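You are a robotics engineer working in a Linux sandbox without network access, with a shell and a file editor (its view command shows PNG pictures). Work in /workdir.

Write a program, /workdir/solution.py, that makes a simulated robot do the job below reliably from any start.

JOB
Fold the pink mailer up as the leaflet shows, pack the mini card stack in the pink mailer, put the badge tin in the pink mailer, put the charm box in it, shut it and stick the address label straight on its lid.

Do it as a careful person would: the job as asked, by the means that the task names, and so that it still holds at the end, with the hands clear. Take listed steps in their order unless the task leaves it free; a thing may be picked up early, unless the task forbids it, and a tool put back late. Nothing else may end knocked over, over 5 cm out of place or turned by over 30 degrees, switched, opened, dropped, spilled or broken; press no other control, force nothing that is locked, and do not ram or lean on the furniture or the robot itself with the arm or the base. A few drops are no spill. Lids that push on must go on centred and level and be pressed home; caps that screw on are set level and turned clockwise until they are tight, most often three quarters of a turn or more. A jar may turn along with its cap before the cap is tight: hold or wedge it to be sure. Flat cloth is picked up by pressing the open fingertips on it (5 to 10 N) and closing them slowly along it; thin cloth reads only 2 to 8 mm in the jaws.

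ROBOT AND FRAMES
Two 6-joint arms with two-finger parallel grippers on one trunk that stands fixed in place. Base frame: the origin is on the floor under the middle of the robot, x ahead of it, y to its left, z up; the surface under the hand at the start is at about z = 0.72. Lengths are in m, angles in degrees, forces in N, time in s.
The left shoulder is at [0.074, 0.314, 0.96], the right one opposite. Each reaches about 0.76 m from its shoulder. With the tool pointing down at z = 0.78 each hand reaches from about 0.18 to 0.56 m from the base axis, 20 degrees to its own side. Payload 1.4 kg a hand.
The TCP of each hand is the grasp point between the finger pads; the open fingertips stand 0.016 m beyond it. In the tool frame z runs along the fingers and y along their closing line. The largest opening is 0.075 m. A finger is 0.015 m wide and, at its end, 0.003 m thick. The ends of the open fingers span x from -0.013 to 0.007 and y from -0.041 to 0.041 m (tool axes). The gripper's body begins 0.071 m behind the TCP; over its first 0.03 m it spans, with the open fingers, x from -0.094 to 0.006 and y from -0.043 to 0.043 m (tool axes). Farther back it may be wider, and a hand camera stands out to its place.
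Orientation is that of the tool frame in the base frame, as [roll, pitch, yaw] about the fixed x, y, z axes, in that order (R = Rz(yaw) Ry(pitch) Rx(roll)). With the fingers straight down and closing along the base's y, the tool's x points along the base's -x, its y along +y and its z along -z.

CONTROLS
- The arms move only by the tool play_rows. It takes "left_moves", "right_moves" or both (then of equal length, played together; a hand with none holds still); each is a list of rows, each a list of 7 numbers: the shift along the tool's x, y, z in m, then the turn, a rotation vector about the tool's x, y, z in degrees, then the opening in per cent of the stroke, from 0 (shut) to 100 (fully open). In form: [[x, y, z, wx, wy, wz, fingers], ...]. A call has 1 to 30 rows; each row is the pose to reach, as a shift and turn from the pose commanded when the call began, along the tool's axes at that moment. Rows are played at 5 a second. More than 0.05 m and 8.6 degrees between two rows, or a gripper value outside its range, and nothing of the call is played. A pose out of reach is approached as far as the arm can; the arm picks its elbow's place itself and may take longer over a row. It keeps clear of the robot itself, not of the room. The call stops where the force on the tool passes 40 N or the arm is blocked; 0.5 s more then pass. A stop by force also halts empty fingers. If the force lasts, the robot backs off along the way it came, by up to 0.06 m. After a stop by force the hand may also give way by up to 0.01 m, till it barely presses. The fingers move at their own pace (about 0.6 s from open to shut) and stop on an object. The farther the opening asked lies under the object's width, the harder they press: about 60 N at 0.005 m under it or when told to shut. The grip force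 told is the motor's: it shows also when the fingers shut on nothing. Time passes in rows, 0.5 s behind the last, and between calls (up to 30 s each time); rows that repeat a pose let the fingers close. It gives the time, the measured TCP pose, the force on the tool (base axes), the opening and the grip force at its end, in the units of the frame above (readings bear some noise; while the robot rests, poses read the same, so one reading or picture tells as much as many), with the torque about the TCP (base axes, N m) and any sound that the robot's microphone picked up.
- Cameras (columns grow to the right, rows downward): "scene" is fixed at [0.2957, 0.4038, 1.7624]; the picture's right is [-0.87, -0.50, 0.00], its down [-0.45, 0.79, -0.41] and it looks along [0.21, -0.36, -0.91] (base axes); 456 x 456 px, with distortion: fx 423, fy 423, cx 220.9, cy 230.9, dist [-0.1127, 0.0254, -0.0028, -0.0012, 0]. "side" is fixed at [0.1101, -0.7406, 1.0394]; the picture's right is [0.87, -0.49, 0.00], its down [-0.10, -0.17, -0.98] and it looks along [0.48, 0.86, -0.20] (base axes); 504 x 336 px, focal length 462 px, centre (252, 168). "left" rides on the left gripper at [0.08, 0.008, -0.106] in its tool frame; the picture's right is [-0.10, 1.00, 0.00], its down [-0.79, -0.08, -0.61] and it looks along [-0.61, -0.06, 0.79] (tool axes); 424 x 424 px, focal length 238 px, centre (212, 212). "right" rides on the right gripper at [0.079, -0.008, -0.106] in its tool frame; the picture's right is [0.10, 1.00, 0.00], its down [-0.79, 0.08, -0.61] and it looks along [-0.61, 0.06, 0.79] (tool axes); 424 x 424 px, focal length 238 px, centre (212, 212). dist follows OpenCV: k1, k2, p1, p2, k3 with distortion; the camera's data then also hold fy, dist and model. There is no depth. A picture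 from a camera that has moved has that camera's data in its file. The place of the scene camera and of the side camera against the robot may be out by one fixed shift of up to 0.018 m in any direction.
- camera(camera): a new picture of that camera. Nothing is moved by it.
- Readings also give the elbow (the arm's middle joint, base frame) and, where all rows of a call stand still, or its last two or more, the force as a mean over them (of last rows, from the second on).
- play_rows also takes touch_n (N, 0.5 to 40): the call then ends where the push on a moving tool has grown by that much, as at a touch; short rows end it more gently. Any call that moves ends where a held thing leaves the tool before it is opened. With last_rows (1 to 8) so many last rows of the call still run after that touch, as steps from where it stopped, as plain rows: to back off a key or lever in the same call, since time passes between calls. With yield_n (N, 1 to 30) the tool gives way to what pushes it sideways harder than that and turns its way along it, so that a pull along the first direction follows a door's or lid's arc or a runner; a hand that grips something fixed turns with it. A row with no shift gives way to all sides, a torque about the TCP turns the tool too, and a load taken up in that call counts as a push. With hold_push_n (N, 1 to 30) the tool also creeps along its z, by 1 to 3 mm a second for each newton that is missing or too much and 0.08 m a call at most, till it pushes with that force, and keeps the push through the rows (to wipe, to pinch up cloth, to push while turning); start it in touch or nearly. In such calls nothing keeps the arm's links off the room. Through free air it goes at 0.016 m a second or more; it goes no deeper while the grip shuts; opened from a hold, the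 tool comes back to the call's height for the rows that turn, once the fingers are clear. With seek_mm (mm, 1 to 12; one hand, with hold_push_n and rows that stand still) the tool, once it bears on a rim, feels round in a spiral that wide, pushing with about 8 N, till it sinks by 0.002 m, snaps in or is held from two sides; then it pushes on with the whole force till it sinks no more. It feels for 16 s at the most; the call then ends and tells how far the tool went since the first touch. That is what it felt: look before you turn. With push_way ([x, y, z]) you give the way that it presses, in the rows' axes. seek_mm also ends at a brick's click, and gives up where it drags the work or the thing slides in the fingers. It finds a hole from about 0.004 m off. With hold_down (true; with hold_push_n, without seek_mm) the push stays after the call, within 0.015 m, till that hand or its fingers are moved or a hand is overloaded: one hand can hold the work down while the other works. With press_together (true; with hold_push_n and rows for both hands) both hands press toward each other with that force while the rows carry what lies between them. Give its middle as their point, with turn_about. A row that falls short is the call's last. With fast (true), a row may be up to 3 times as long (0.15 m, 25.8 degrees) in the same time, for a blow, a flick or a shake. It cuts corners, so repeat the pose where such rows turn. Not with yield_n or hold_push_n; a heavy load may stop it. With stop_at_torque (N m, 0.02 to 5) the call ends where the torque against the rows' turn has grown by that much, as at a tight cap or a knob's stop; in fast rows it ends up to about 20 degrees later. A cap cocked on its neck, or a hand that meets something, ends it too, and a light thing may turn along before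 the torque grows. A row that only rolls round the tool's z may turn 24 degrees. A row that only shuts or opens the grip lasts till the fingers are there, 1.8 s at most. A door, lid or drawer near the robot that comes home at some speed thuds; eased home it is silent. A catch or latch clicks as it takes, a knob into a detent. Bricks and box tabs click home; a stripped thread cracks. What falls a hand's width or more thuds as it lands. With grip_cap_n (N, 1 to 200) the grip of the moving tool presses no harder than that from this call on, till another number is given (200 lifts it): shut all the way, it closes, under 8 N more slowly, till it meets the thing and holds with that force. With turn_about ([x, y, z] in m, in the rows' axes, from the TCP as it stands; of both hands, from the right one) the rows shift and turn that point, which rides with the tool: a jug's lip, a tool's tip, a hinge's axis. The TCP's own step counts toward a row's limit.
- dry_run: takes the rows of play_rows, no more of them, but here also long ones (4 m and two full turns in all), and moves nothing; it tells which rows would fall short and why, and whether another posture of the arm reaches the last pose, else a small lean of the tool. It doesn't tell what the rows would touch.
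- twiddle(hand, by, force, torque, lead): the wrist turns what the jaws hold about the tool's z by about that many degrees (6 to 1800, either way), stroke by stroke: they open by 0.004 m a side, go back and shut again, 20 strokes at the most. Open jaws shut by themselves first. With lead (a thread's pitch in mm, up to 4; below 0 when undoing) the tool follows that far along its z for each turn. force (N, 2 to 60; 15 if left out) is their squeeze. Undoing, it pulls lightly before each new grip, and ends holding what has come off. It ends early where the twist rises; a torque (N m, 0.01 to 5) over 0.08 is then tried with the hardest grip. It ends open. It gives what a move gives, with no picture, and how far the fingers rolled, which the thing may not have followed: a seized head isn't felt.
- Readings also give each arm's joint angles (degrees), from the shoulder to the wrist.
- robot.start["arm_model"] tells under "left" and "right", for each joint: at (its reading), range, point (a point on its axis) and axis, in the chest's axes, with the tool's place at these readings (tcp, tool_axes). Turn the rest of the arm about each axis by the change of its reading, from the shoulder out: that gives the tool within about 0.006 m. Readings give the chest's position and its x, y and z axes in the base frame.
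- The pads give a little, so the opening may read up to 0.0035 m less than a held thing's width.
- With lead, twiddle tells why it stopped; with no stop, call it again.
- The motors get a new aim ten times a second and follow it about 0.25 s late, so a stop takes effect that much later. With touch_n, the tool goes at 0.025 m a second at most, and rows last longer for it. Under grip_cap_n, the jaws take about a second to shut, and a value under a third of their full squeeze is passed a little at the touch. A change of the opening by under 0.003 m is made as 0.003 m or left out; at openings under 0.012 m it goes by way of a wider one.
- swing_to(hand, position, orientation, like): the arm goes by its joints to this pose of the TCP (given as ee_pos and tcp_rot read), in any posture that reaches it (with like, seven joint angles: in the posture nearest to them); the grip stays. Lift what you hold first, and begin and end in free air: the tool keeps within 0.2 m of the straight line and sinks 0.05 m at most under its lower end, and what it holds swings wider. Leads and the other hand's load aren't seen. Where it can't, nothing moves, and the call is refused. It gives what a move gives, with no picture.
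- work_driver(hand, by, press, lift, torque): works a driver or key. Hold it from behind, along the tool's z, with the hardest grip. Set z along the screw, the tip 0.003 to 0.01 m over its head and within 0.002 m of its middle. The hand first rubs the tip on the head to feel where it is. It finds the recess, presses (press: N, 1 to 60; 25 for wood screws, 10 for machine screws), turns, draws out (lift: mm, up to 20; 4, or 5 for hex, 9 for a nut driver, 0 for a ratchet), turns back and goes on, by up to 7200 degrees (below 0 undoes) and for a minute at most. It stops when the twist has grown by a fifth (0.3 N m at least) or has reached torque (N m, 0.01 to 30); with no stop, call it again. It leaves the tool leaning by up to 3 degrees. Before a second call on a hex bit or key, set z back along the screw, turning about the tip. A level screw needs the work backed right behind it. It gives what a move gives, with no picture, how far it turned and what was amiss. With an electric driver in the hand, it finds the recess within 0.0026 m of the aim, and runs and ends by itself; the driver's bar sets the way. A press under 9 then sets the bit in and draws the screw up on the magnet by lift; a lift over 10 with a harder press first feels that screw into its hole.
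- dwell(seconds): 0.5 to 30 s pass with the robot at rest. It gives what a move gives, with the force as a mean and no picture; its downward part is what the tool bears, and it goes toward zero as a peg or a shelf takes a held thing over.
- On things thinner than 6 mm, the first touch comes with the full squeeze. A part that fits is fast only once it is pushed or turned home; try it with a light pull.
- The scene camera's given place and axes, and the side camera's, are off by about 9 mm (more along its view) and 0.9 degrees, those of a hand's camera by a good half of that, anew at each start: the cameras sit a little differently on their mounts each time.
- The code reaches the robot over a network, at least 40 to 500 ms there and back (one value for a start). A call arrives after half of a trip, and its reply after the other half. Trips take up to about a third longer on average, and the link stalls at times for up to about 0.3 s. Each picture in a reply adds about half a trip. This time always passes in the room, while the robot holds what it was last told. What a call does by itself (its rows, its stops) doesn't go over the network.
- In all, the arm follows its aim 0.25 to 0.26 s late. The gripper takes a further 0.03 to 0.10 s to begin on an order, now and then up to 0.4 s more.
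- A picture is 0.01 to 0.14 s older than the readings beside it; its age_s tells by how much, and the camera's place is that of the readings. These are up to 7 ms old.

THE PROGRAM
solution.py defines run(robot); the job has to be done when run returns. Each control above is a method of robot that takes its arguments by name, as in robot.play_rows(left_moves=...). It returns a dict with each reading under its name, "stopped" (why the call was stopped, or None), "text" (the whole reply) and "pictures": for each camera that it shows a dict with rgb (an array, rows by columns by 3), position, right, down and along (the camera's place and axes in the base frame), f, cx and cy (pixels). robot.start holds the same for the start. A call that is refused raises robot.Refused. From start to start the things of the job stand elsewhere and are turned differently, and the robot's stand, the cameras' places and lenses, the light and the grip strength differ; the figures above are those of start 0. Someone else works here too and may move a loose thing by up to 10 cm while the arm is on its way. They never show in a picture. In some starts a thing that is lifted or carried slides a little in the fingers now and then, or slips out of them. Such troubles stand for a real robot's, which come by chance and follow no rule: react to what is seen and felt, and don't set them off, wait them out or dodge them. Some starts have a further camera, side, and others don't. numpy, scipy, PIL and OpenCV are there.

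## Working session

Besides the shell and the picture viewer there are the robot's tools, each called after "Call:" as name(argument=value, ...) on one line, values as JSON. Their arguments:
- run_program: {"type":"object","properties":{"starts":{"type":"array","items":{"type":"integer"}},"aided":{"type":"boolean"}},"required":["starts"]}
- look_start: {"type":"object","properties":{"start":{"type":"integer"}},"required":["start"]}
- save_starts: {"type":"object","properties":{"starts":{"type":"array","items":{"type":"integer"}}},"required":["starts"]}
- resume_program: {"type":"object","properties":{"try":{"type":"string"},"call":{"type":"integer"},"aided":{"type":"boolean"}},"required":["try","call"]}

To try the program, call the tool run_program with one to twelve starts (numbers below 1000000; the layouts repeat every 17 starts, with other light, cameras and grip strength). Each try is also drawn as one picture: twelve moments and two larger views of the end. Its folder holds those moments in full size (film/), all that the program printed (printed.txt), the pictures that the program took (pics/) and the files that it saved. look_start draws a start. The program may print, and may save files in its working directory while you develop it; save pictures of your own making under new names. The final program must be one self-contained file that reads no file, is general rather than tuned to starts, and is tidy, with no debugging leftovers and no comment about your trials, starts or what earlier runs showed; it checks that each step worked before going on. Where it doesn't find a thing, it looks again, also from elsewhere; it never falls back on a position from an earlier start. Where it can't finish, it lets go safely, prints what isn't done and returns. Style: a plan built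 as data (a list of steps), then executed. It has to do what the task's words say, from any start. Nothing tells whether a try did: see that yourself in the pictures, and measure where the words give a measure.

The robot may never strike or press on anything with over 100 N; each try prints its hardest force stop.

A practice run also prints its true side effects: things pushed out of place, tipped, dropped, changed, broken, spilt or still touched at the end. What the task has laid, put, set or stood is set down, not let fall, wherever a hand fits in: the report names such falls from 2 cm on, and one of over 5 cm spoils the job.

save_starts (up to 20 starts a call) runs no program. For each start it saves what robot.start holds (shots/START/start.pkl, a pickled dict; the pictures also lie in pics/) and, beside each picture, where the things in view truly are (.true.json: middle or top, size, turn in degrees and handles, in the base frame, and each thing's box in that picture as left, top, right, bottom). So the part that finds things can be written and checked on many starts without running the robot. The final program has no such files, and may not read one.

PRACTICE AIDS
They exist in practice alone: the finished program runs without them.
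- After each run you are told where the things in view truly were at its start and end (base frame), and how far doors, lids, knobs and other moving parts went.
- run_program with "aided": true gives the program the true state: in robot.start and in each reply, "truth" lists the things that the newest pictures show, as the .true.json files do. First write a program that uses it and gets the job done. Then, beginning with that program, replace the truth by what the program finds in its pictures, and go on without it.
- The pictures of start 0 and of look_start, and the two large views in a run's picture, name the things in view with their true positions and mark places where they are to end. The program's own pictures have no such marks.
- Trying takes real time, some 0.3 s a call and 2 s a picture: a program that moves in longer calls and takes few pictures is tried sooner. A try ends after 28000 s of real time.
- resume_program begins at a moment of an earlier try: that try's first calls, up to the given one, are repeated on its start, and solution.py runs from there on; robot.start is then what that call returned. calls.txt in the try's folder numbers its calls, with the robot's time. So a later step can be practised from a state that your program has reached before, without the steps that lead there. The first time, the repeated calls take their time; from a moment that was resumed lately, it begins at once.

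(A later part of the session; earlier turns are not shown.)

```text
   108    665   5688 src/h_label.py
   159    713  10574 src/x_dev.py
    21    119   1616 src/y1.py
     3     11    227 src/y2.py
    39    128   2664 src/y3.py
    59    159   3617 src/y4.py
  2346  14671 127086 total
# ---------------------------------------------------------------- folding

Work = namedtuple("Work", "effort side stages pin mailer")
EASY, HARD = 35.0, 90.0
ASKEW, SQUARE = flat_pose(395, -65, 30), flat_pose(400, -50, 4)


def settled(angle, seconds=0.0):
    """The angle that a crease springs back to after it was held at this one."""
    return max(angle - 7, 0) * (0.63 - 0.13 * np.exp(-seconds / 12))


def resistance(panel, angle, rest):
    """The moment that it takes to fold a panel to an angle from the one that it rests at."""
    outline = PANELS[panel].outline
    return np.ptp(outline[outline[:, 0] == 0, 1]) * np.clip((angle - rest) / (0.6 * rest + 10), 0, 1.05)


def chain(side, outer=0.0, top=0.0, inner=0.0):
    """Hinge angles of a side's outer wall, wall top and inner wall."""
    return {f"{SIDE[side]} outer wall": outer, f"{SIDE[side]} wall top": top, f"{SIDE[side]} inner wall": inner}


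def fingertip(finger=0, opening=0.0):
    """The end of one finger (+1 or -1 along the closing line) or of both, in the tool's frame."""
    return FINGERTIP + vec(0, finger * (opening / 2 + 1.5), 0)


def touching(attitudes, frame, panel, out, along, edge):
    """Poses in which the shut fingers lie against a panel's outer face with their tips at a spot, and how far off the face these are.

    Fingers that meet the panel's free edge first do so as far from their tips as the spot lies from that edge.
    """
    if edge:
        axis = attitudes[:, :3, 2] @ frame[:3, :3]
        slant = np.clip(atan(-axis[:, 2], -axis[:, 0]), 0, 90) * (axis[:, 2] < 0)
        out = out + (PANELS[panel].outline[:, 0].max() - out) * (1 - cos(slant)) + 4 * sin(slant)
    poses = placed(attitudes, (frame @ shift(out, along))[..., :3, 3])
    centres, radii = gripper_balls(0, 0)
    own = BEHIND_TIP[:len(radii)] < 65
    local = apply(inv(frame) @ poses, centres[own])
    offs = np.where(beside(panel, local) < radii[own], radii[own] + local[..., 2], 0).clip(0)
    off, webs = offs.max(-1), centres[own, 0] < -10
    return shift(*np.outer(-frame[:3, 2], off + CARD / 2)) @ poses, np.where(offs[:, webs].max(-1) > offs[:, ~webs].max(-1), np.inf, off)


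def skimming(attitudes, point, finger=0, opening=0.0):
    """Poses with a fingertip over this point and the finger's lowest part at its height."""
    poses = placed(attitudes, point, fingertip(finger, opening))
    centres, radii = gripper_balls(opening, 0)
    end = (BEHIND_TIP[:len(radii)] < 12) & (finger * centres[:, 1] >= 0)
    return shift(z=point[2] - (apply(poses, centres[end])[..., 2] - radii[end]).min(-1)) @ poses


def aside(mailer, side, poses):
    """A cost that keeps a hand's body on its own side of the mailer."""
    return np.maximum(200 - side * apply(inv(mailer.pose) @ poses, vec(-30, 0, -130))[..., 1], 0) / 100


def lying(mailer):
    return {name: frame for name, frame in mailer.frames().items() if frame[2, 2] > cos(4) and frame[2, 3] < TABLE + 12}


def off_card(mailer, poses):
    """An infinite cost for poses in which the fingertips are not well on a panel that lies on the table."""
    off = np.min([beside(name, apply(inv(frame) @ poses, FINGERTIP)) for name, frame in lying(mailer).items()], axis=0)
    return np.where(off > -6, np.inf, 0)


def pinning(mailer, spots, force):
    """A stage in which the shut fingers pin the card to the table at one of some spots, given in the mailer's frame."""
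    attitudes = flat_pose(0, 0, heading_of(mailer.pose), 0) @ ATTITUDES[-ATTITUDES[:, 2, 2] > cos(50)]
    down = np.concatenate([skimming(attitudes, apply(mailer.pose, vec(*spot, CARD))) for spot in spots])
    return Stage(down, 0, mailer, tuple(lying(mailer)), off_card(mailer, down) + 8 * (1 + down[:, 2, 2]), wrench(-force * UP), ALONE)


def pinning_base(mailer, spots, force=20.0):
    """Like `pinning`, but the nearer to the middle of the base, the better."""
    pin = pinning(mailer, spots, force)
    return pin._replace(cost=pin.cost + ((apply(inv(mailer.pose) @ pin.poses, FINGERTIP)[:, :2] / (16, 28)) ** 2).sum(1))


def gripping(frame, out, along, tilt, flip):
    """Poses that grip a panel with the fingertips at a spot, from its free edge, turned by `tilt` in its plane."""
    return frame @ shift(out, along) @ turn(2, tilt) @ turn(1, -90) @ turn(2, 90 * flip) @ shift(*-FINGERTIP)


def gripping_front(mailer, side, force=16.0):
    """A stage in which the fingers keep the front wall upright and press the mailer down by it."""
    along, tilt, flip = grid(-side * vec(-30, 26, 40, 54), range(-60, 61, 10), (1, -1))
    state = mailer.folded({"front wall": 91})
    return Stage(gripping(state.frames()["front wall"], 42, along, tilt, flip), 44, state, ("front wall",),
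                 (tilt / 40) ** 2 + (along / 30) ** 2, wrench(-force * UP), ALONE)


def meeting(mailer, pin):
    """The poses of a hold, moved along with the panel that it is on to where that stands."""
    panel = (*pin.touches, "base")[0]
    return mailer.frames()[panel] @ inv(pin.mailer.frames()[panel]) @ pin.poses


def standoff(mailer, pin):
    """Where a hand sets out from to hold the mailer."""
    return meeting(mailer, pin) @ shift(z=-70 if pin.opening else -60)


def holding(cell, side, pin, work):
    """Of the ways in which a hand can hold the mailer, one that leaves room for the other hand's coming work."""
    pin = pin._replace(cost=pin.cost + 3 * aside(cell.mailer, side, pin.poses))
    stages = [pin, Stage(standoff(cell.mailer, pin), pin.opening, cell.mailer, other=ALONE)]
    stages += [pin._replace(mailer=stage.mailer, other=posture(cell, -side, stage)) for stage in work[::-1]]
    return cell.choose(side, stages)[0]


def posture(cell, side, stage):
    return cell.arms[side].solve(stage.poses)[0], stage.opening, stage.force


def plan_work(cell, side, stages, alike=0, pins=None):
    """Choose one hand's way through some stages and, if it is to do so, how the other hand holds the mailer meanwhile."""
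    stages, pin = [stage._replace(other=ALONE) for stage in stages], None
    for _ in range(2):
        way = picks(stages, cell.thread(side, stages, alike))
        effort = cell.effort
        if pins is None:
            break
        pin = holding(cell, -side, pins, way)
        effort += cell.effort
        if cell.effort < 16:
            break
        stages = [stage._replace(other=posture(cell, -side, pin)) for stage in stages]
    return Work(effort, side, way, pin, cell.mailer)


def easiest(planner, options):
    """Some work, planned with whichever of these options makes it easiest; None if none makes it possible."""
    works = []
    for option in options:
        with suppress(Trouble):
            works.append(planner(option))
        if works and works[-1].effort < EASY:
            break
    return min(works, key=lambda work: work.effort, default=None)


def following(cell, stages, planned):
    """Stages moved along with the mailer, which stood at `planned` when they were made."""
    motion = cell.mailer.pose @ inv(planned.pose)
    if np.linalg.norm(apply(motion, planned.pose[:3, 3]) - planned.pose[:3, 3]) > 20 or abs(heading_of(motion)) > 8:
        raise Trouble("the mailer has moved")
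    return [stage._replace(poses=motion @ stage.poses, mailer=stage.mailer.folded({}, motion @ stage.mailer.pose)) for stage in stages]


def hold(cell, side, stage):
    """Come down on the mailer along the fingers, shut them and stay pressed on it."""
    cell.travel(side, standoff(cell.mailer, stage), stage.opening)
    look(cell, side)
    met, down = meeting(cell.mailer, stage), following(cell, [stage], stage.mailer)[0]
    rows = cell.track(side, [Way(shift(z=8) @ met)], 12)
    rows += cell.track(side, [Way(met)] + [Way(None, 0)] * 4 * bool(stage.opening) + [Way(down.poses), Way(None, None, stage.force)], 4, rows)
    cell.play({side: rows})
    cell.mailer = cell.mailer.folded({panel: stage.mailer.angles[panel] for panel in stage.touches[:1]})


def lift_off(cell, side, opening=None, distance=60):
    """Take the push away, open the fingers and back off, as nearly along them as there is room."""
    arm = cell.arms[side]
    if opening:
        cell.move(side, Way(None), Way(None, opening), rest=1, grip_cap_n=200)
    swerves = np.stack(grid((0, -0.4, 0.4), (0, -0.4, 0.4), (0, 0.6, 3)), 1)
    ways, cost = distance * unit(swerves - arm.target[:3, 2]), np.minimum(np.linalg.norm(swerves, axis=1), 1) * 8
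    for share in (0.2, 0.5, 1):
        joints, room = arm.solve(shift(*share * ways.T) @ arm.target)
        short = np.minimum([room - 3, *cell.margins(side, joints, Stage(None, arm.grip, cell.mailer)).values()], 0)
        cost += (short ** 2).sum(0) / 4 + 1000 * (room < 0)
    cell.move(side, Way(None), Way(shift(*ways[cost.argmin()]) @ arm.target), pace=15)


def reach(cell, work):
    """Bring a hand to the start of its work; gives the stages, fitted to where the mailer is then seen."""
    cell.travel(work.side, following(cell, work.stages, work.mailer)[0].poses, work.stages[0].opening)
    look(cell, work.side)
    return following(cell, work.stages, work.mailer)


def begin(cell, work):
    """Like `reach`, after the other hand has taken hold of the mailer or has made room."""
    cell.park(work.side if work.pin else -work.side)
    if work.pin:
        hold(cell, -work.side, work.pin)
    return reach(cell, work)


def between(start, goal, share):
    """A pose on the table part of the way from one to another."""
    return flat_pose(*(start + (goal - start) * share)[:2, 3], heading_of(start) + wrap(heading_of(goal) - heading_of(start)) * share)


def remoteness(start, goal):
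    """How far one pose on the table is from another, counting a degree as three millimetres."""
    return np.linalg.norm(np.r_[(goal - start)[:2, 3], 3 * wrap(heading_of(goal) - heading_of(start))])


def drawn(mailer, spot, goal):
    """How near to a goal one pull at a spot brings the flat mailer; off its middle, a pull also turns it."""
    lever = np.subtract(spot, (53, 0))
    spin = vec(-lever[1], lever[0]) / (lever @ lever + 21000)
    rates = np.vstack([np.eye(2) + np.outer((spot[1], -spot[0]), spin), 3 * np.degrees(spin)])
    wanted = inv(mailer.pose) @ goal
    pull = np.linalg.lstsq(rates, np.r_[wanted[:2, 3], 3 * heading_of(wanted)], rcond=None)[0]
    return mailer.pose @ flat_pose(*rates @ pull * (1, 1, 1 / 3) * min(1, 70 / np.linalg.norm(pull)), z=0)


def dragging(mailer, spot, goal):
    """Stages in which the shut fingertips press on the card and draw it along; they slip on it by most of its way."""
    pull = apply(inv(mailer.pose) @ goal, vec(*spot, 0)) - vec(*spot, 0)
    down = pinning(mailer, [spot - 0.4 * pull[:2]], 4.0)
    way, stages = mailer.pose[:3, :3] @ (1.8 * pull + 6 * unit(pull)), []
    for share in (0, 0.5, 1):
        state, poses = mailer.folded({}, between(mailer.pose, goal, share)), shift(*share * way) @ down.poses
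        stages.append(down._replace(poses=poses, mailer=state, cost=3 * down.cost + (off_card(state, poses) if share == 1 else 0)))
    above = [stage._replace(poses=shift(z=height) @ stage.poses, force=FREE, cost=0.0)
             for stage, height in ((stages[0], 60), (stages[0], 8), (stages[0], 0), (stages[-1], 60))]
    return above[:3] + stages + above[3:]


def towing(mailer, goal):
    """Stages in which the fingers take the standing front wall and carry the mailer by it."""
    along, tilt, flip = grid((-40, -25, 25, 40), range(-45, 46, 15), (1, -1))
    stages = []
    for share, out, opening, lift in ((0, 95, 40, 0), (0, 40, 40, 0), (0, 40, 0, 0), (0, 40, 0, 3), (0.5, 40, 0, 3), (1, 40, 0, 3),
                                      (1, 40, 0, 0), (1, 40, 40, 0), (1, 95, 40, 0)):
        state = mailer.folded({}, between(mailer.pose, goal, share))
        poses = shift(z=lift) @ gripping(state.frames()["front wall"], out, along, tilt, flip)
        stages.append(Stage(poses, opening, state, ("front wall",), (tilt / 45) ** 2 + (along / 40) ** 2 / 3))
    return stages


def next_stroke(cell, goal):
    """The work that brings the mailer nearest to a goal in one go; None if there is none that brings it much nearer."""
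    mailer, far = cell.mailer, remoteness(cell.mailer.pose, goal)
    if mailer.angles["front wall"] > 60:
        strokes = [(None, between(mailer.pose, goal, share * min(1, 200 / far))) for share in (1, 0.6, 0.3)]
    else:
        spots = [(0, 0), (83, 0), (165, 0), (235, 0)] + [(0, side * y) for side in SIDE for y in (60, 120, 180)]
        strokes = [(spot, between(mailer.pose, drawn(mailer, spot, goal), share)) for spot in spots for share in (1, 0.6)]
    crowded = crowding(cell, mailer)
    left = [remoteness(aim, goal) + max(crowding(cell, mailer.folded({}, aim)) - crowded - 25, 0) / 4 for _, aim in strokes]
    best, least = None, far - 8
    for remains, (spot, aim) in sorted(zip(left, strokes), key=lambda pair: pair[0]):
        for side in SIDE if remains < least else ():
            with suppress(Trouble):
                stages = dragging(mailer, spot, aim) if spot else towing(mailer, aim)
                work = plan_work(cell, side, stages, len(stages) - 1)
                cost = remains + work.effort / 3 + np.linalg.norm((cell.arms[side].target - work.stages[0].poses)[:3, 3]) / 100
                best, least = (work, cost) if cost < least else (best, least)
    return best


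def slide(cell, goal):
    """Bring the mailer as near to a place on the table as the hands can, stroke by stroke."""
    for _ in range(10):
        say("   slide", round(remoteness(cell.mailer.pose, goal)), six_of(inv(goal) @ cell.mailer.pose)[[0, 1, 5]])
        work = remoteness(cell.mailer.pose, goal) > 20 and next_stroke(cell, goal)
        if not work:
            return
        stages = begin(cell, work)
        rows = cell.track(work.side, ways_of(stages[1:2]), 12)
        rows += cell.track(work.side, ways_of(stages[2:4]), 4, rows)
        rows += cell.track(work.side, ways_of(stages[4:]), 10, rows)
        cell.play({work.side: rows})
        cell.mailer = stages[-1].mailer
        look(cell, work.side, moved=40)


def crowding(cell, mailer):
    """A cost for the mailer's being too near other things, or over the table's edge."""
    corners = np.concatenate([apply(frame, np.c_[outline, np.zeros(len(outline))]) for name, frame in mailer.frames().items()
                              for ends in [PANELS[name].outline] for outline in (ends, (ends + np.roll(ends, 1, 0)) / 2)])
    gaps = [block.distance(corners).min() - (35 if name == "address label" else 15) for name, block in cell.blocks.items()]
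< truncated lines 296-378 >
...anel, alongs, pin, rock), 8), sides).side
    cell.park(-side)
    variant = cell.thread(side, prying(cell.mailer, panel, alongs, pin, rock), 8)
    cell.travel(side, picks(prying(cell.mailer, panel, alongs, pin, rock), variant)[0].poses, OPEN)
    before, dip = 0, 2
    for attempt in range(tries + 1):
        cell.follow(side, picks(prying(cell.mailer, panel, alongs, pin, rock), variant)[1:2], pace=12)
        look(cell, side, [span(panel, 0, 35)] * (attempt > 0))
        if cell.mailer.angles[panel] >= least or attempt == tries:
            break
        if attempt and cell.mailer.angles[panel] < before + 3:
            pin, squeeze, dip = min(pin + 3, 22), min(squeeze + 3, 15), min(dip + 1, 4)
        before = cell.mailer.angles[panel]
        work = picks(prying(cell.mailer, panel, alongs, pin, rock, dip), variant)
        cell.follow(side, work[2:3], pace=5)
        correction = level(cell, side, work[3])
        work = [stage._replace(poses=correction @ stage.poses) for stage in work]
        cell.follow(side, work[3:4], pace=5)
        cell.move(side, Way(None, work[4].opening, work[4].force), pace=9, grip_cap_n=squeeze)
        cell.trace("in %.0f %.0f" % (work[4].opening, squeeze), side)
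        cell.follow(side, work[5:7], pace=pace, fast=pace > 9, rest=1)
        cell.trace("up", side, SIDE[side])
        cell.follow(side, work[7:8], pace=3, grip_cap_n=200)
        cell.follow(side, work[8:], pace=12)
    cell.follow(side, picks(prying(cell.mailer, panel, alongs, pin, rock), variant)[:1], pace=15)
    if cell.mailer.angles[panel] < least:
        raise Trouble(f"the {panel} does not come up")


def paging(mailer, side, top):
    """Stages that take the lid by a wing and turn it over like a page; the card may swivel in the fingers."""
    wall, wing = "back wall", f"{SIDE[side]} lid wing"
    tilt, bend, flip = grid(range(-50, 51, 10), range(0, 50, 8), (1, -1))
    start, ajar = mailer.angles[wall], mailer.angles[wing]

    def stage(angle, opening=0.0):
        state = mailer.folded({wall: angle, "lid": 0})
        poses = gripping(state.frames()["lid"] @ PANELS[wing].hinge @ turn(1, -bend), 28, -side * 52, side * tilt, flip)
        return Stage(poses, opening, state, (wing, "lid"), (bend / 25) ** 2 + (tilt / 50) ** 2)

    taken = stage(start, 24)
    entry = placed(taken.poses, mailer.point(wing, 60, -side * 56) + vec(0, 0, max(20 - ajar, 0) / 3))
    return ([taken._replace(poses=shift(z=30) @ entry, touches=()), taken._replace(poses=entry), taken]
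            + [stage(angle) for angle in np.linspace(start, top, 13)])


def raise_back_wall(cell, side, top=126, seconds=28):
    wall, spots = "back wall", [(x, -side * 55) for x in (-38, -26)]
    work = begin(cell, arranged(cell, lambda side: plan_work(cell, side, paging(cell.mailer, side, top), 3, pinning_base(cell.mailer, spots, 22)), [side]))
    cell.follow(side, work[:3], pace=7)
    cell.trace("at", side, SIDE[side])
    cell.move(side, Way(None, 0), rest=1, grip_cap_n=200)
    cell.trace("grip", side, "scene")
    cell.follow(side, work[3:9], pace=14)
    cell.trace("turn", side, "scene")
    cell.follow(side, work[9:], pace=14)
    cell.trace("turn", side, "scene")
    back, rest = eased(cell, work, wall, seconds)
    cell.follow(side, back, pace=14)
    cell.trace("back", side, "scene")
    cell.mailer = cell.mailer.folded({wall: rest})
    lift_off(cell, side, 50)
    lift_off(cell, -side)
    look(cell, -side, [span(wall, 50, 110), span("lid", -10, 40)])


def swinging(mailer, top):
    """Stages in which the fingers grip the front wall from its top edge and swing it up, pressing the mailer down by it."""
    wall, rest = "front wall", mailer.angles["front wall"]
    along, tilt, flip = grid((-68, -50, -32, 32, 50, 68), range(-70, 71, 10), (1, -1))
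    start = max(rest, 36)

    def stage(angle, opening=0.0, force=4.0):
        state = mailer.folded({wall: angle})
        poses = gripping(state.frames()[wall], 44, along, tilt, flip)
        return Stage(poses, opening, state, (wall, "left front ear", "right front ear"), (tilt / 60) ** 2 + (along / 60) ** 2, wrench(-force * UP))

    around = stage(start, 30 + 1.1 * (start - rest), 0)._replace(mailer=mailer)
    return [around._replace(poses=around.poses @ shift(z=-55)), around] + [stage(angle) for angle in np.linspace(start, top, 9)]


def swing_front_wall(cell, top=105, seconds=6):
    planned = arranged(cell, lambda side: plan_work(cell, side, swinging(cell.mailer, top), 10), (RIGHT, LEFT))
    side, work = planned.side, begin(cell, planned)
    cell.follow(side, work[:2], pace=6)
    cell.trace("at", side, SIDE[side])
    cell.move(side, Way(None, 0), rest=1, grip_cap_n=200)
    cell.trace("grip", side, "scene")
    cell.follow(side, work[2:], pace=9)
    cell.trace("turn", side, "scene")
    back, rest = eased(cell, work[2:], "front wall", seconds)
    cell.follow(side, back, pace=12)
    cell.mailer = cell.mailer.folded({"front wall": rest})
    lift_off(cell, side, 34)
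    look(cell, side, [span("front wall", 25, 100)])


def pushing(state, side, panel, spot, rest, lengthwise=0.0, edge=False):
    """A stage in which the shut fingers push a panel round from its outer face, and with a force toward its hinge."""
    frame = state.frames()[panel]
    poses, off = touching(flat_pose(0, 0, heading_of(state.pose), 0) @ ATTITUDES, frame, panel, *spot, edge)
    force = frame[:3, :3] @ vec(-lengthwise, 0, resistance(panel, state.angles[panel], rest) / spot[0])
    return Stage(poses, 0, state, (), np.where(off > 17, np.inf, (off / 7) ** 2 + aside(state, side, poses)), wrench(force))


def straddling(state, point, toward, lean, opening, touches, nods, finger=1):
    """A stage with the leading (1) or the trailing (-1) fingertip at a point; the hand may nod about the line through both."""
    nod, flip = grid(nods, (90, -90))
    poses = shift(*point) @ turn(2, heading_of(state.pose) + toward) @ turn(1, -lean) @ shift(-finger * opening / 2, 0, 5 * np.abs(sin(nod))) @ turn(0, nod) @ attitude(flip)
    return Stage(poses @ shift(*-FINGERTIP), opening, state, touches, (nod / 40) ** 2)


def coming_up(mailer, stage, away):
    """Two stages that bring the fingers in beside where they begin to push."""
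    return [Stage(shift(*away) @ stage.poses @ shift(z=-back), 0, mailer) for back in (60, 0)]


def carrying_over(mailer, side, end, top):
    """Stages in which the shut fingers get behind the front or the back wall and carry it over the base.

    Toward the end the lid may lean on the hand that holds the base.
    """
    wall = f"{END[end]} wall"
    rest, push = mailer.angles[wall], []
    for angle in np.linspace(rest + 2, top, max(int((top - rest) / 13) + 1, 2)):
        state = mailer.folded({wall: angle, "lid": mailer.angles["lid"] - max(angle - 122, 0) * (end == BACK)})
        spot = np.interp(angle, (60, 120), (50, 48)), -side * np.interp(angle, (45, 90), (60, 40)) if end == FRONT else side * 66
        push.append(pushing(state, side, wall, spot, rest, np.interp(angle, (45, 70), (1.5, 0)), end == FRONT))
    return coming_up(mailer, push[0], 16 * end * mailer.pose[:3, 0]) + push


def chain_angles(mailer, side):
    return [mailer.angles[name] for name in chain(side)]


def raising(mailer, side):
    """Stages in which the shut fingers get under a side's flat walls, while the mailer is lifted, and push them up."""
    outer, _, inner = chain(side)
    push = []
    for angle in np.linspace(20, 86, 6):
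        state = mailer.folded({outer: angle})
        force = wrench(state.frames()[outer][:3, 2] * resistance(outer, angle, 0) / 112)
        push.append(pushing(state, side, inner, (42, side * 22), 0)._replace(force=force))
    lifted = mailer.folded({}, shift(z=LIFT) @ mailer.pose)
    return [Stage(push[0].poses @ shift(z=-60), 0, mailer), Stage(push[0].poses, 0, lifted)] + push


def raise_side(cell, side):
    outer, _, inner = chain(side)
    work, holder = on_side(cell, side, raising, 2), cell.arms[-side]
    down, wall = Way(holder.target, None, holder.force), cell.mailer.frames()["front wall"]
    cell.move(-side, Way(None), Way(shift(z=LIFT) @ wall @ turn(1, 12) @ inv(wall) @ down.pose), pace=8)
    cell.trace("lifted", -side, SIDE[side])
    cell.follow(side, work[:2], pace=9)
    cell.trace("under", side, "scene")
    rows = cell.track(-side, [Way(shift(z=10) @ down.pose)], 8)
    cell.play({-side: rows + cell.track(-side, [Way(down.pose), down], 4, rows)})
    cell.trace("down", -side, "scene")
    cell.follow(side, work[2:], pace=9)
    cell.trace("up", side, "scene")
    back, rest = eased(cell, work[2:], outer, 4)
    cell.follow(side, back, pace=12)
    cell.mailer = cell.mailer.folded({outer: rest})
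    lift_off(cell, side)
    look(cell, side, [span(outer, 0, 70)])
    if cell.mailer.angles[outer] < 25:
        raise Trouble(f"the {outer} has not come up")


LIFT = 60.0
ROLL = ((10, 9, 28, 36, 28, 2.5, 0.5), (35, 9, 28, 36, 28, 2, 2), (60, 9, 27, 35, 16, 1.5, 3), (85, 9, 25, 28, 0, 1.5, 4),
        (102, 16, 24, 22, 0, 1.5, 5), (106, 38, 28, 14, 0, 1, 4), (103, 62, 35, 5, 0, 1, 3), (97, 83, 40, 0, 0, 0, 2))


def rolling(mailer, side):
    """Stages in which one finger pushes a side's inner wall over the ears, the other gets behind the outer wall, and both pinch.

    The finger pushes near the wall top, so that this is folded first, and then slides toward the free edge.
    """
    outer, _, inner = chain(side)
    raised, tipped, bent = chain_angles(mailer, side)
    touches = carried_by(outer) + [f"{SIDE[side]} {end} ear" for end in END.values()]

    def stage(top, bend, out, lean, slack, inward, down, angle=90):
        state = mailer.folded(chain(side, angle, max(top, tipped), max(bend, bent)))
        point = state.point(inner, out, side * 16, -CARD / 2)
        behind = (OUTER_HINGE + CARD / 2 - side * apply(inv(mailer.pose), point)[1]) / cos(lean) + slack
        poses = straddling(state, point, -side * 90, lean, max(behind, 12 if angle < 90 else 0), touches, range(-52, 53, 4))
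        return poses._replace(force=wrench(-side * inward * mailer.pose[:3, 1] - down * UP))

    push = [stage(0, 0, np.interp(angle + tipped + bent, (40, 85), (50, 28)), 38, 28, 1.5 * share, 0, angle)
            for share in (0, 0.35, 0.7, 1) for angle in [raised + share * (89 - raised)]]
    clear = shift(*-16 * mailer.frames()[inner][:3, 2]) @ push[0].poses
    return [Stage(clear @ shift(z=-back), push[0].opening, mailer) for back in (50, 0)] + push + [stage(*values) for values in ROLL]


def on_side(cell, side, stages, alike):
    """Begin some work on one side of the mailer, with the other hand on the front wall; that may be there already."""
    def planner(side):
        pin = gripping_front(cell.mailer, side)
        return plan_work(cell, side, stages(pin.mailer, side), alike, pin)

    if cell.arms[-side].force.any():
        with suppress(Trouble):
            work = stages(cell.mailer, side)
            work = picks(work, cell.thread(side, work, alike))
            return reach(cell, Work(cell.effort, side, work, None, cell.mailer))
        lift_off(cell, -side, 34)
    return begin(cell, arranged(cell, planner, [side]))


def straightening(mailer, side):
    return carrying_over(mailer, side, BACK, 95)


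def straighten_back(cell, side):
    """Push the back wall upright: while it leans, its ears stand too high for the wall tops."""
    cell.mailer = cell.mailer.folded({"back wall": min(cell.mailer.angles["back wall"], 82)})
    work = on_side(cell, side, straightening, 2)
    cell.follow(side, work[:2], pace=9)
    cell.follow(side, work[2:], pace=6, rest=3)
    cell.trace("upright", side, "scene")
    cell.follow(side, [stage._replace(force=FREE) for stage in work[-2::-1]], pace=9)
    cell.mailer = cell.mailer.folded({"back wall": 86})


def roll_in(cell, side):
    work = on_side(cell, side, rolling, 2)
    cell.sounds = []
    cell.follow(side, work[:2], pace=9)
    cell.trace("in", side, SIDE[side])
    cell.follow(side, work[2:6], pace=8)
    cell.trace("roll", side, "scene")
    for stage in work[6:]:
        cell.follow(side, [stage], pace=4, grip_cap_n=200)
        cell.trace("roll", side, "scene")
    for squeeze in (15, 60):
        if not cell.sounds:
            cell.move(side, Way(None, 0, work[-1].force), rest=5, grip_cap_n=squeeze)
            cell.trace("pinch", side, "scene")
    cell.mailer = work[-1].mailer
    cell.move(side, Way(None), Way(None, 26), rest=1, grip_cap_n=200)
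    cell.trace("open", side, SIDE[side])
    lift_off(cell, side)
    lift_off(cell, -side, 34)
    if not cell.sounds:
        raise Trouble(f"the {SIDE[side]} wall has not clicked home")


def stepwise(cell, side, stages, **options):
    if not STEP: return cell.follow(side, stages, **options)
    for stage in stages:
        cell.follow(side, [stage], **options); cell.trace("F%.1f" % np.linalg.norm(stage.force[:3]), side, "scene")


STEP = 0


def carry_over(cell, end, top=146, seconds=10):
    wall = f"{END[end]} wall"
    spots = vec((12, 20), (12, 42), (24, 25), (24, 48), (33, 52))
    planned = arranged(cell, lambda side: plan_work(cell, side, carrying_over(cell.mailer, side, end, top), 2,
                                                    pinning_base(cell.mailer, spots * (-end, -side))), (end, -end))
    side, work = planned.side, begin(cell, planned)
    cell.follow(side, work[:2], pace=9)
    cell.trace("in", side)
    stepwise(cell, side, work[2:], pace=8)
    back, rest = eased(cell, work, wall, seconds)
    cell.trace("held", side, "scene")
    cell.follow(side, back, pace=12)
    cell.mailer = cell.mailer.folded({wall: rest})
    lift_off(cell, side)
    lift_off(cell, -side)
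    look(cell, None, [span(wall, 50, 110)])


def turning_in(mailer, side, flap, spot, top):
    """Stages in which the shut fingers push an ear or a wing round toward the inside."""
    rest = mailer.angles[flap]
    push = [pushing(mailer.folded({flap: angle}), side, flap, spot, rest) for angle in np.linspace(rest + 2, top, int((top - rest) / 16) + 2)]
    return coming_up(mailer, push[0], -14 * mailer.frames()[flap][:3, 2] + 4 * UP) + push


def fold_ear(cell, side, end, top=140, seconds=3):
    ear, spots = f"{SIDE[side]} {END[end]} ear", [(x, -side * y) for x in (-16, 0, 16) for y in (15, 42)]
    work = begin(cell, arranged(cell, lambda side: plan_work(cell, side, turning_in(cell.mailer, side, ear, (34, -side * end * 17), top), 2,
                                                             pinning_base(cell.mailer, spots, 22)), [side]))
    cell.follow(side, work[:2], pace=9)
    cell.trace("in", side, SIDE[side])
    stepwise(cell, side, work[2:], pace=9)
    back, rest = eased(cell, work, ear, seconds)
    cell.trace("held", side, "scene")
    cell.follow(side, back, pace=12)
    cell.mailer = cell.mailer.folded({ear: rest})
    lift_off(cell, side)
    lift_off(cell, -side)
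    look(cell, -side, [span(ear, 40, 120)])
```

```bash
cd /workdir && sed -n 230,320p src/f_fold.py
```

```text
    stages = []
    for share, out, opening, lift in ((0, 95, 40, 0), (0, 40, 40, 0), (0, 40, 0, 0), (0, 40, 0, 3), (0.5, 40, 0, 3), (1, 40, 0, 3),
                                      (1, 40, 0, 0), (1, 40, 40, 0), (1, 95, 40, 0)):
        state = mailer.folded({}, between(mailer.pose, goal, share))
        poses = shift(z=lift) @ gripping(state.frames()["front wall"], out, along, tilt, flip)
        stages.append(Stage(poses, opening, state, ("front wall",), (tilt / 45) ** 2 + (along / 40) ** 2 / 3))
    return stages


def next_stroke(cell, goal):
    """The work that brings the mailer nearest to a goal in one go; None if there is none that brings it much nearer."""
    mailer, far = cell.mailer, remoteness(cell.mailer.pose, goal)
    if mailer.angles["front wall"] > 60:
        strokes = [(None, between(mailer.pose, goal, share * min(1, 200 / far))) for share in (1, 0.6, 0.3)]
    else:
        spots = [(0, 0), (83, 0), (165, 0), (235, 0)] + [(0, side * y) for side in SIDE for y in (60, 120, 180)]
        strokes = [(spot, between(mailer.pose, drawn(mailer, spot, goal), share)) for spot in spots for share in (1, 0.6)]
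    crowded = crowding(cell, mailer)
    left = [remoteness(aim, goal) + max(crowding(cell, mailer.folded({}, aim)) - crowded - 25, 0) / 4 for _, aim in strokes]
    best, least = None, far - 8
    for remains, (spot, aim) in sorted(zip(left, strokes), key=lambda pair: pair[0]):
        for side in SIDE if remains < least else ():
            with suppress(Trouble):
                stages = dragging(mailer, spot, aim) if spot else towing(mailer, aim)
                work = plan_work(cell, side, stages, len(stages) - 1)
                cost = remains + work.effort / 3 + np.linalg.norm((cell.arms[side].target - work.stages[0].poses)[:3, 3]) / 100
                best, least = (work, cost) if cost < least else (best, least)
    return best


def slide(cell, goal):
    """Bring the mailer as near to a place on the table as the hands can, stroke by stroke."""
    for _ in range(10):
        say("   slide", round(remoteness(cell.mailer.pose, goal)), six_of(inv(goal) @ cell.mailer.pose)[[0, 1, 5]])
        work = remoteness(cell.mailer.pose, goal) > 20 and next_stroke(cell, goal)
        if not work:
            return
        stages = begin(cell, work)
        rows = cell.track(work.side, ways_of(stages[1:2]), 12)
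        rows += cell.track(work.side, ways_of(stages[2:4]), 4, rows)
        rows += cell.track(work.side, ways_of(stages[4:]), 10, rows)
        cell.play({work.side: rows})
        cell.mailer = stages[-1].mailer
        look(cell, work.side, moved=40)


def crowding(cell, mailer):
    """A cost for the mailer's being too near other things, or over the table's edge."""
    corners = np.concatenate([apply(frame, np.c_[outline, np.zeros(len(outline))]) for name, frame in mailer.frames().items()
                              for ends in [PANELS[name].outline] for outline in (ends, (ends + np.roll(ends, 1, 0)) / 2)])
    gaps = [block.distance(corners).min() - (35 if name == "address label" else 15) for name, block in cell.blocks.items()]
    worked = [mailer.point(name, 70, 0) for name in ("front wall", "left inner wall", "right inner wall")]
    gaps.append(apply(inv(cell.places["table's edge"]), worked)[:, 0].min() - 10)
    return (np.minimum(gaps, 0) ** 2).sum() / 4


def good_places(cell, best):
    """Places that the mailer has room in, those first that are nearest to the best one and to where it is."""
    poses = flat_pose(*grid(range(325, 446, 15), range(-230, 91, 20), range(-20, 41, 5)))
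    costs = np.array([(remoteness(best, pose) / 25) ** 2 + remoteness(cell.mailer.pose, pose) / 40
                      + crowding(cell, cell.mailer.folded({}, pose)) for pose in poses])
    chosen = []
    for i in np.argsort(costs):
        if costs[i] < costs.min() + 45 and all(remoteness(pose, poses[i]) > 32 for pose in chosen):
            chosen.append(poses[i])
    return chosen


def arranged(cell, planner, sides):
    """Some work, planned; if the arms cannot do it well where the mailer stands, it is first slid to where they can."""
    mailer, work = cell.mailer, easiest(planner, sides)
    best, least = None, work.effort - EASY if work else np.inf
    for pose in good_places(cell, cell.station)[:40] if least > HARD - EASY else ():
        cell.mailer = mailer.folded({}, pose)
        elsewhere = easiest(planner, sides)
        if elsewhere and elsewhere.effort < least:
            best, least = pose, elsewhere.effort
        if least < EASY:
            break
    cell.mailer = mailer
    if best is not None:
        slide(cell, best)
        work = easiest(planner, sides)
    if work is None:
        raise Trouble("the arms cannot get at the work")
    return work


def eased(cell, work, hinge, seconds):
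    """Keep a panel at the end of its way for a while; gives the stages that let it spring back, and where it will rest."""
    cell.wait(seconds)
```

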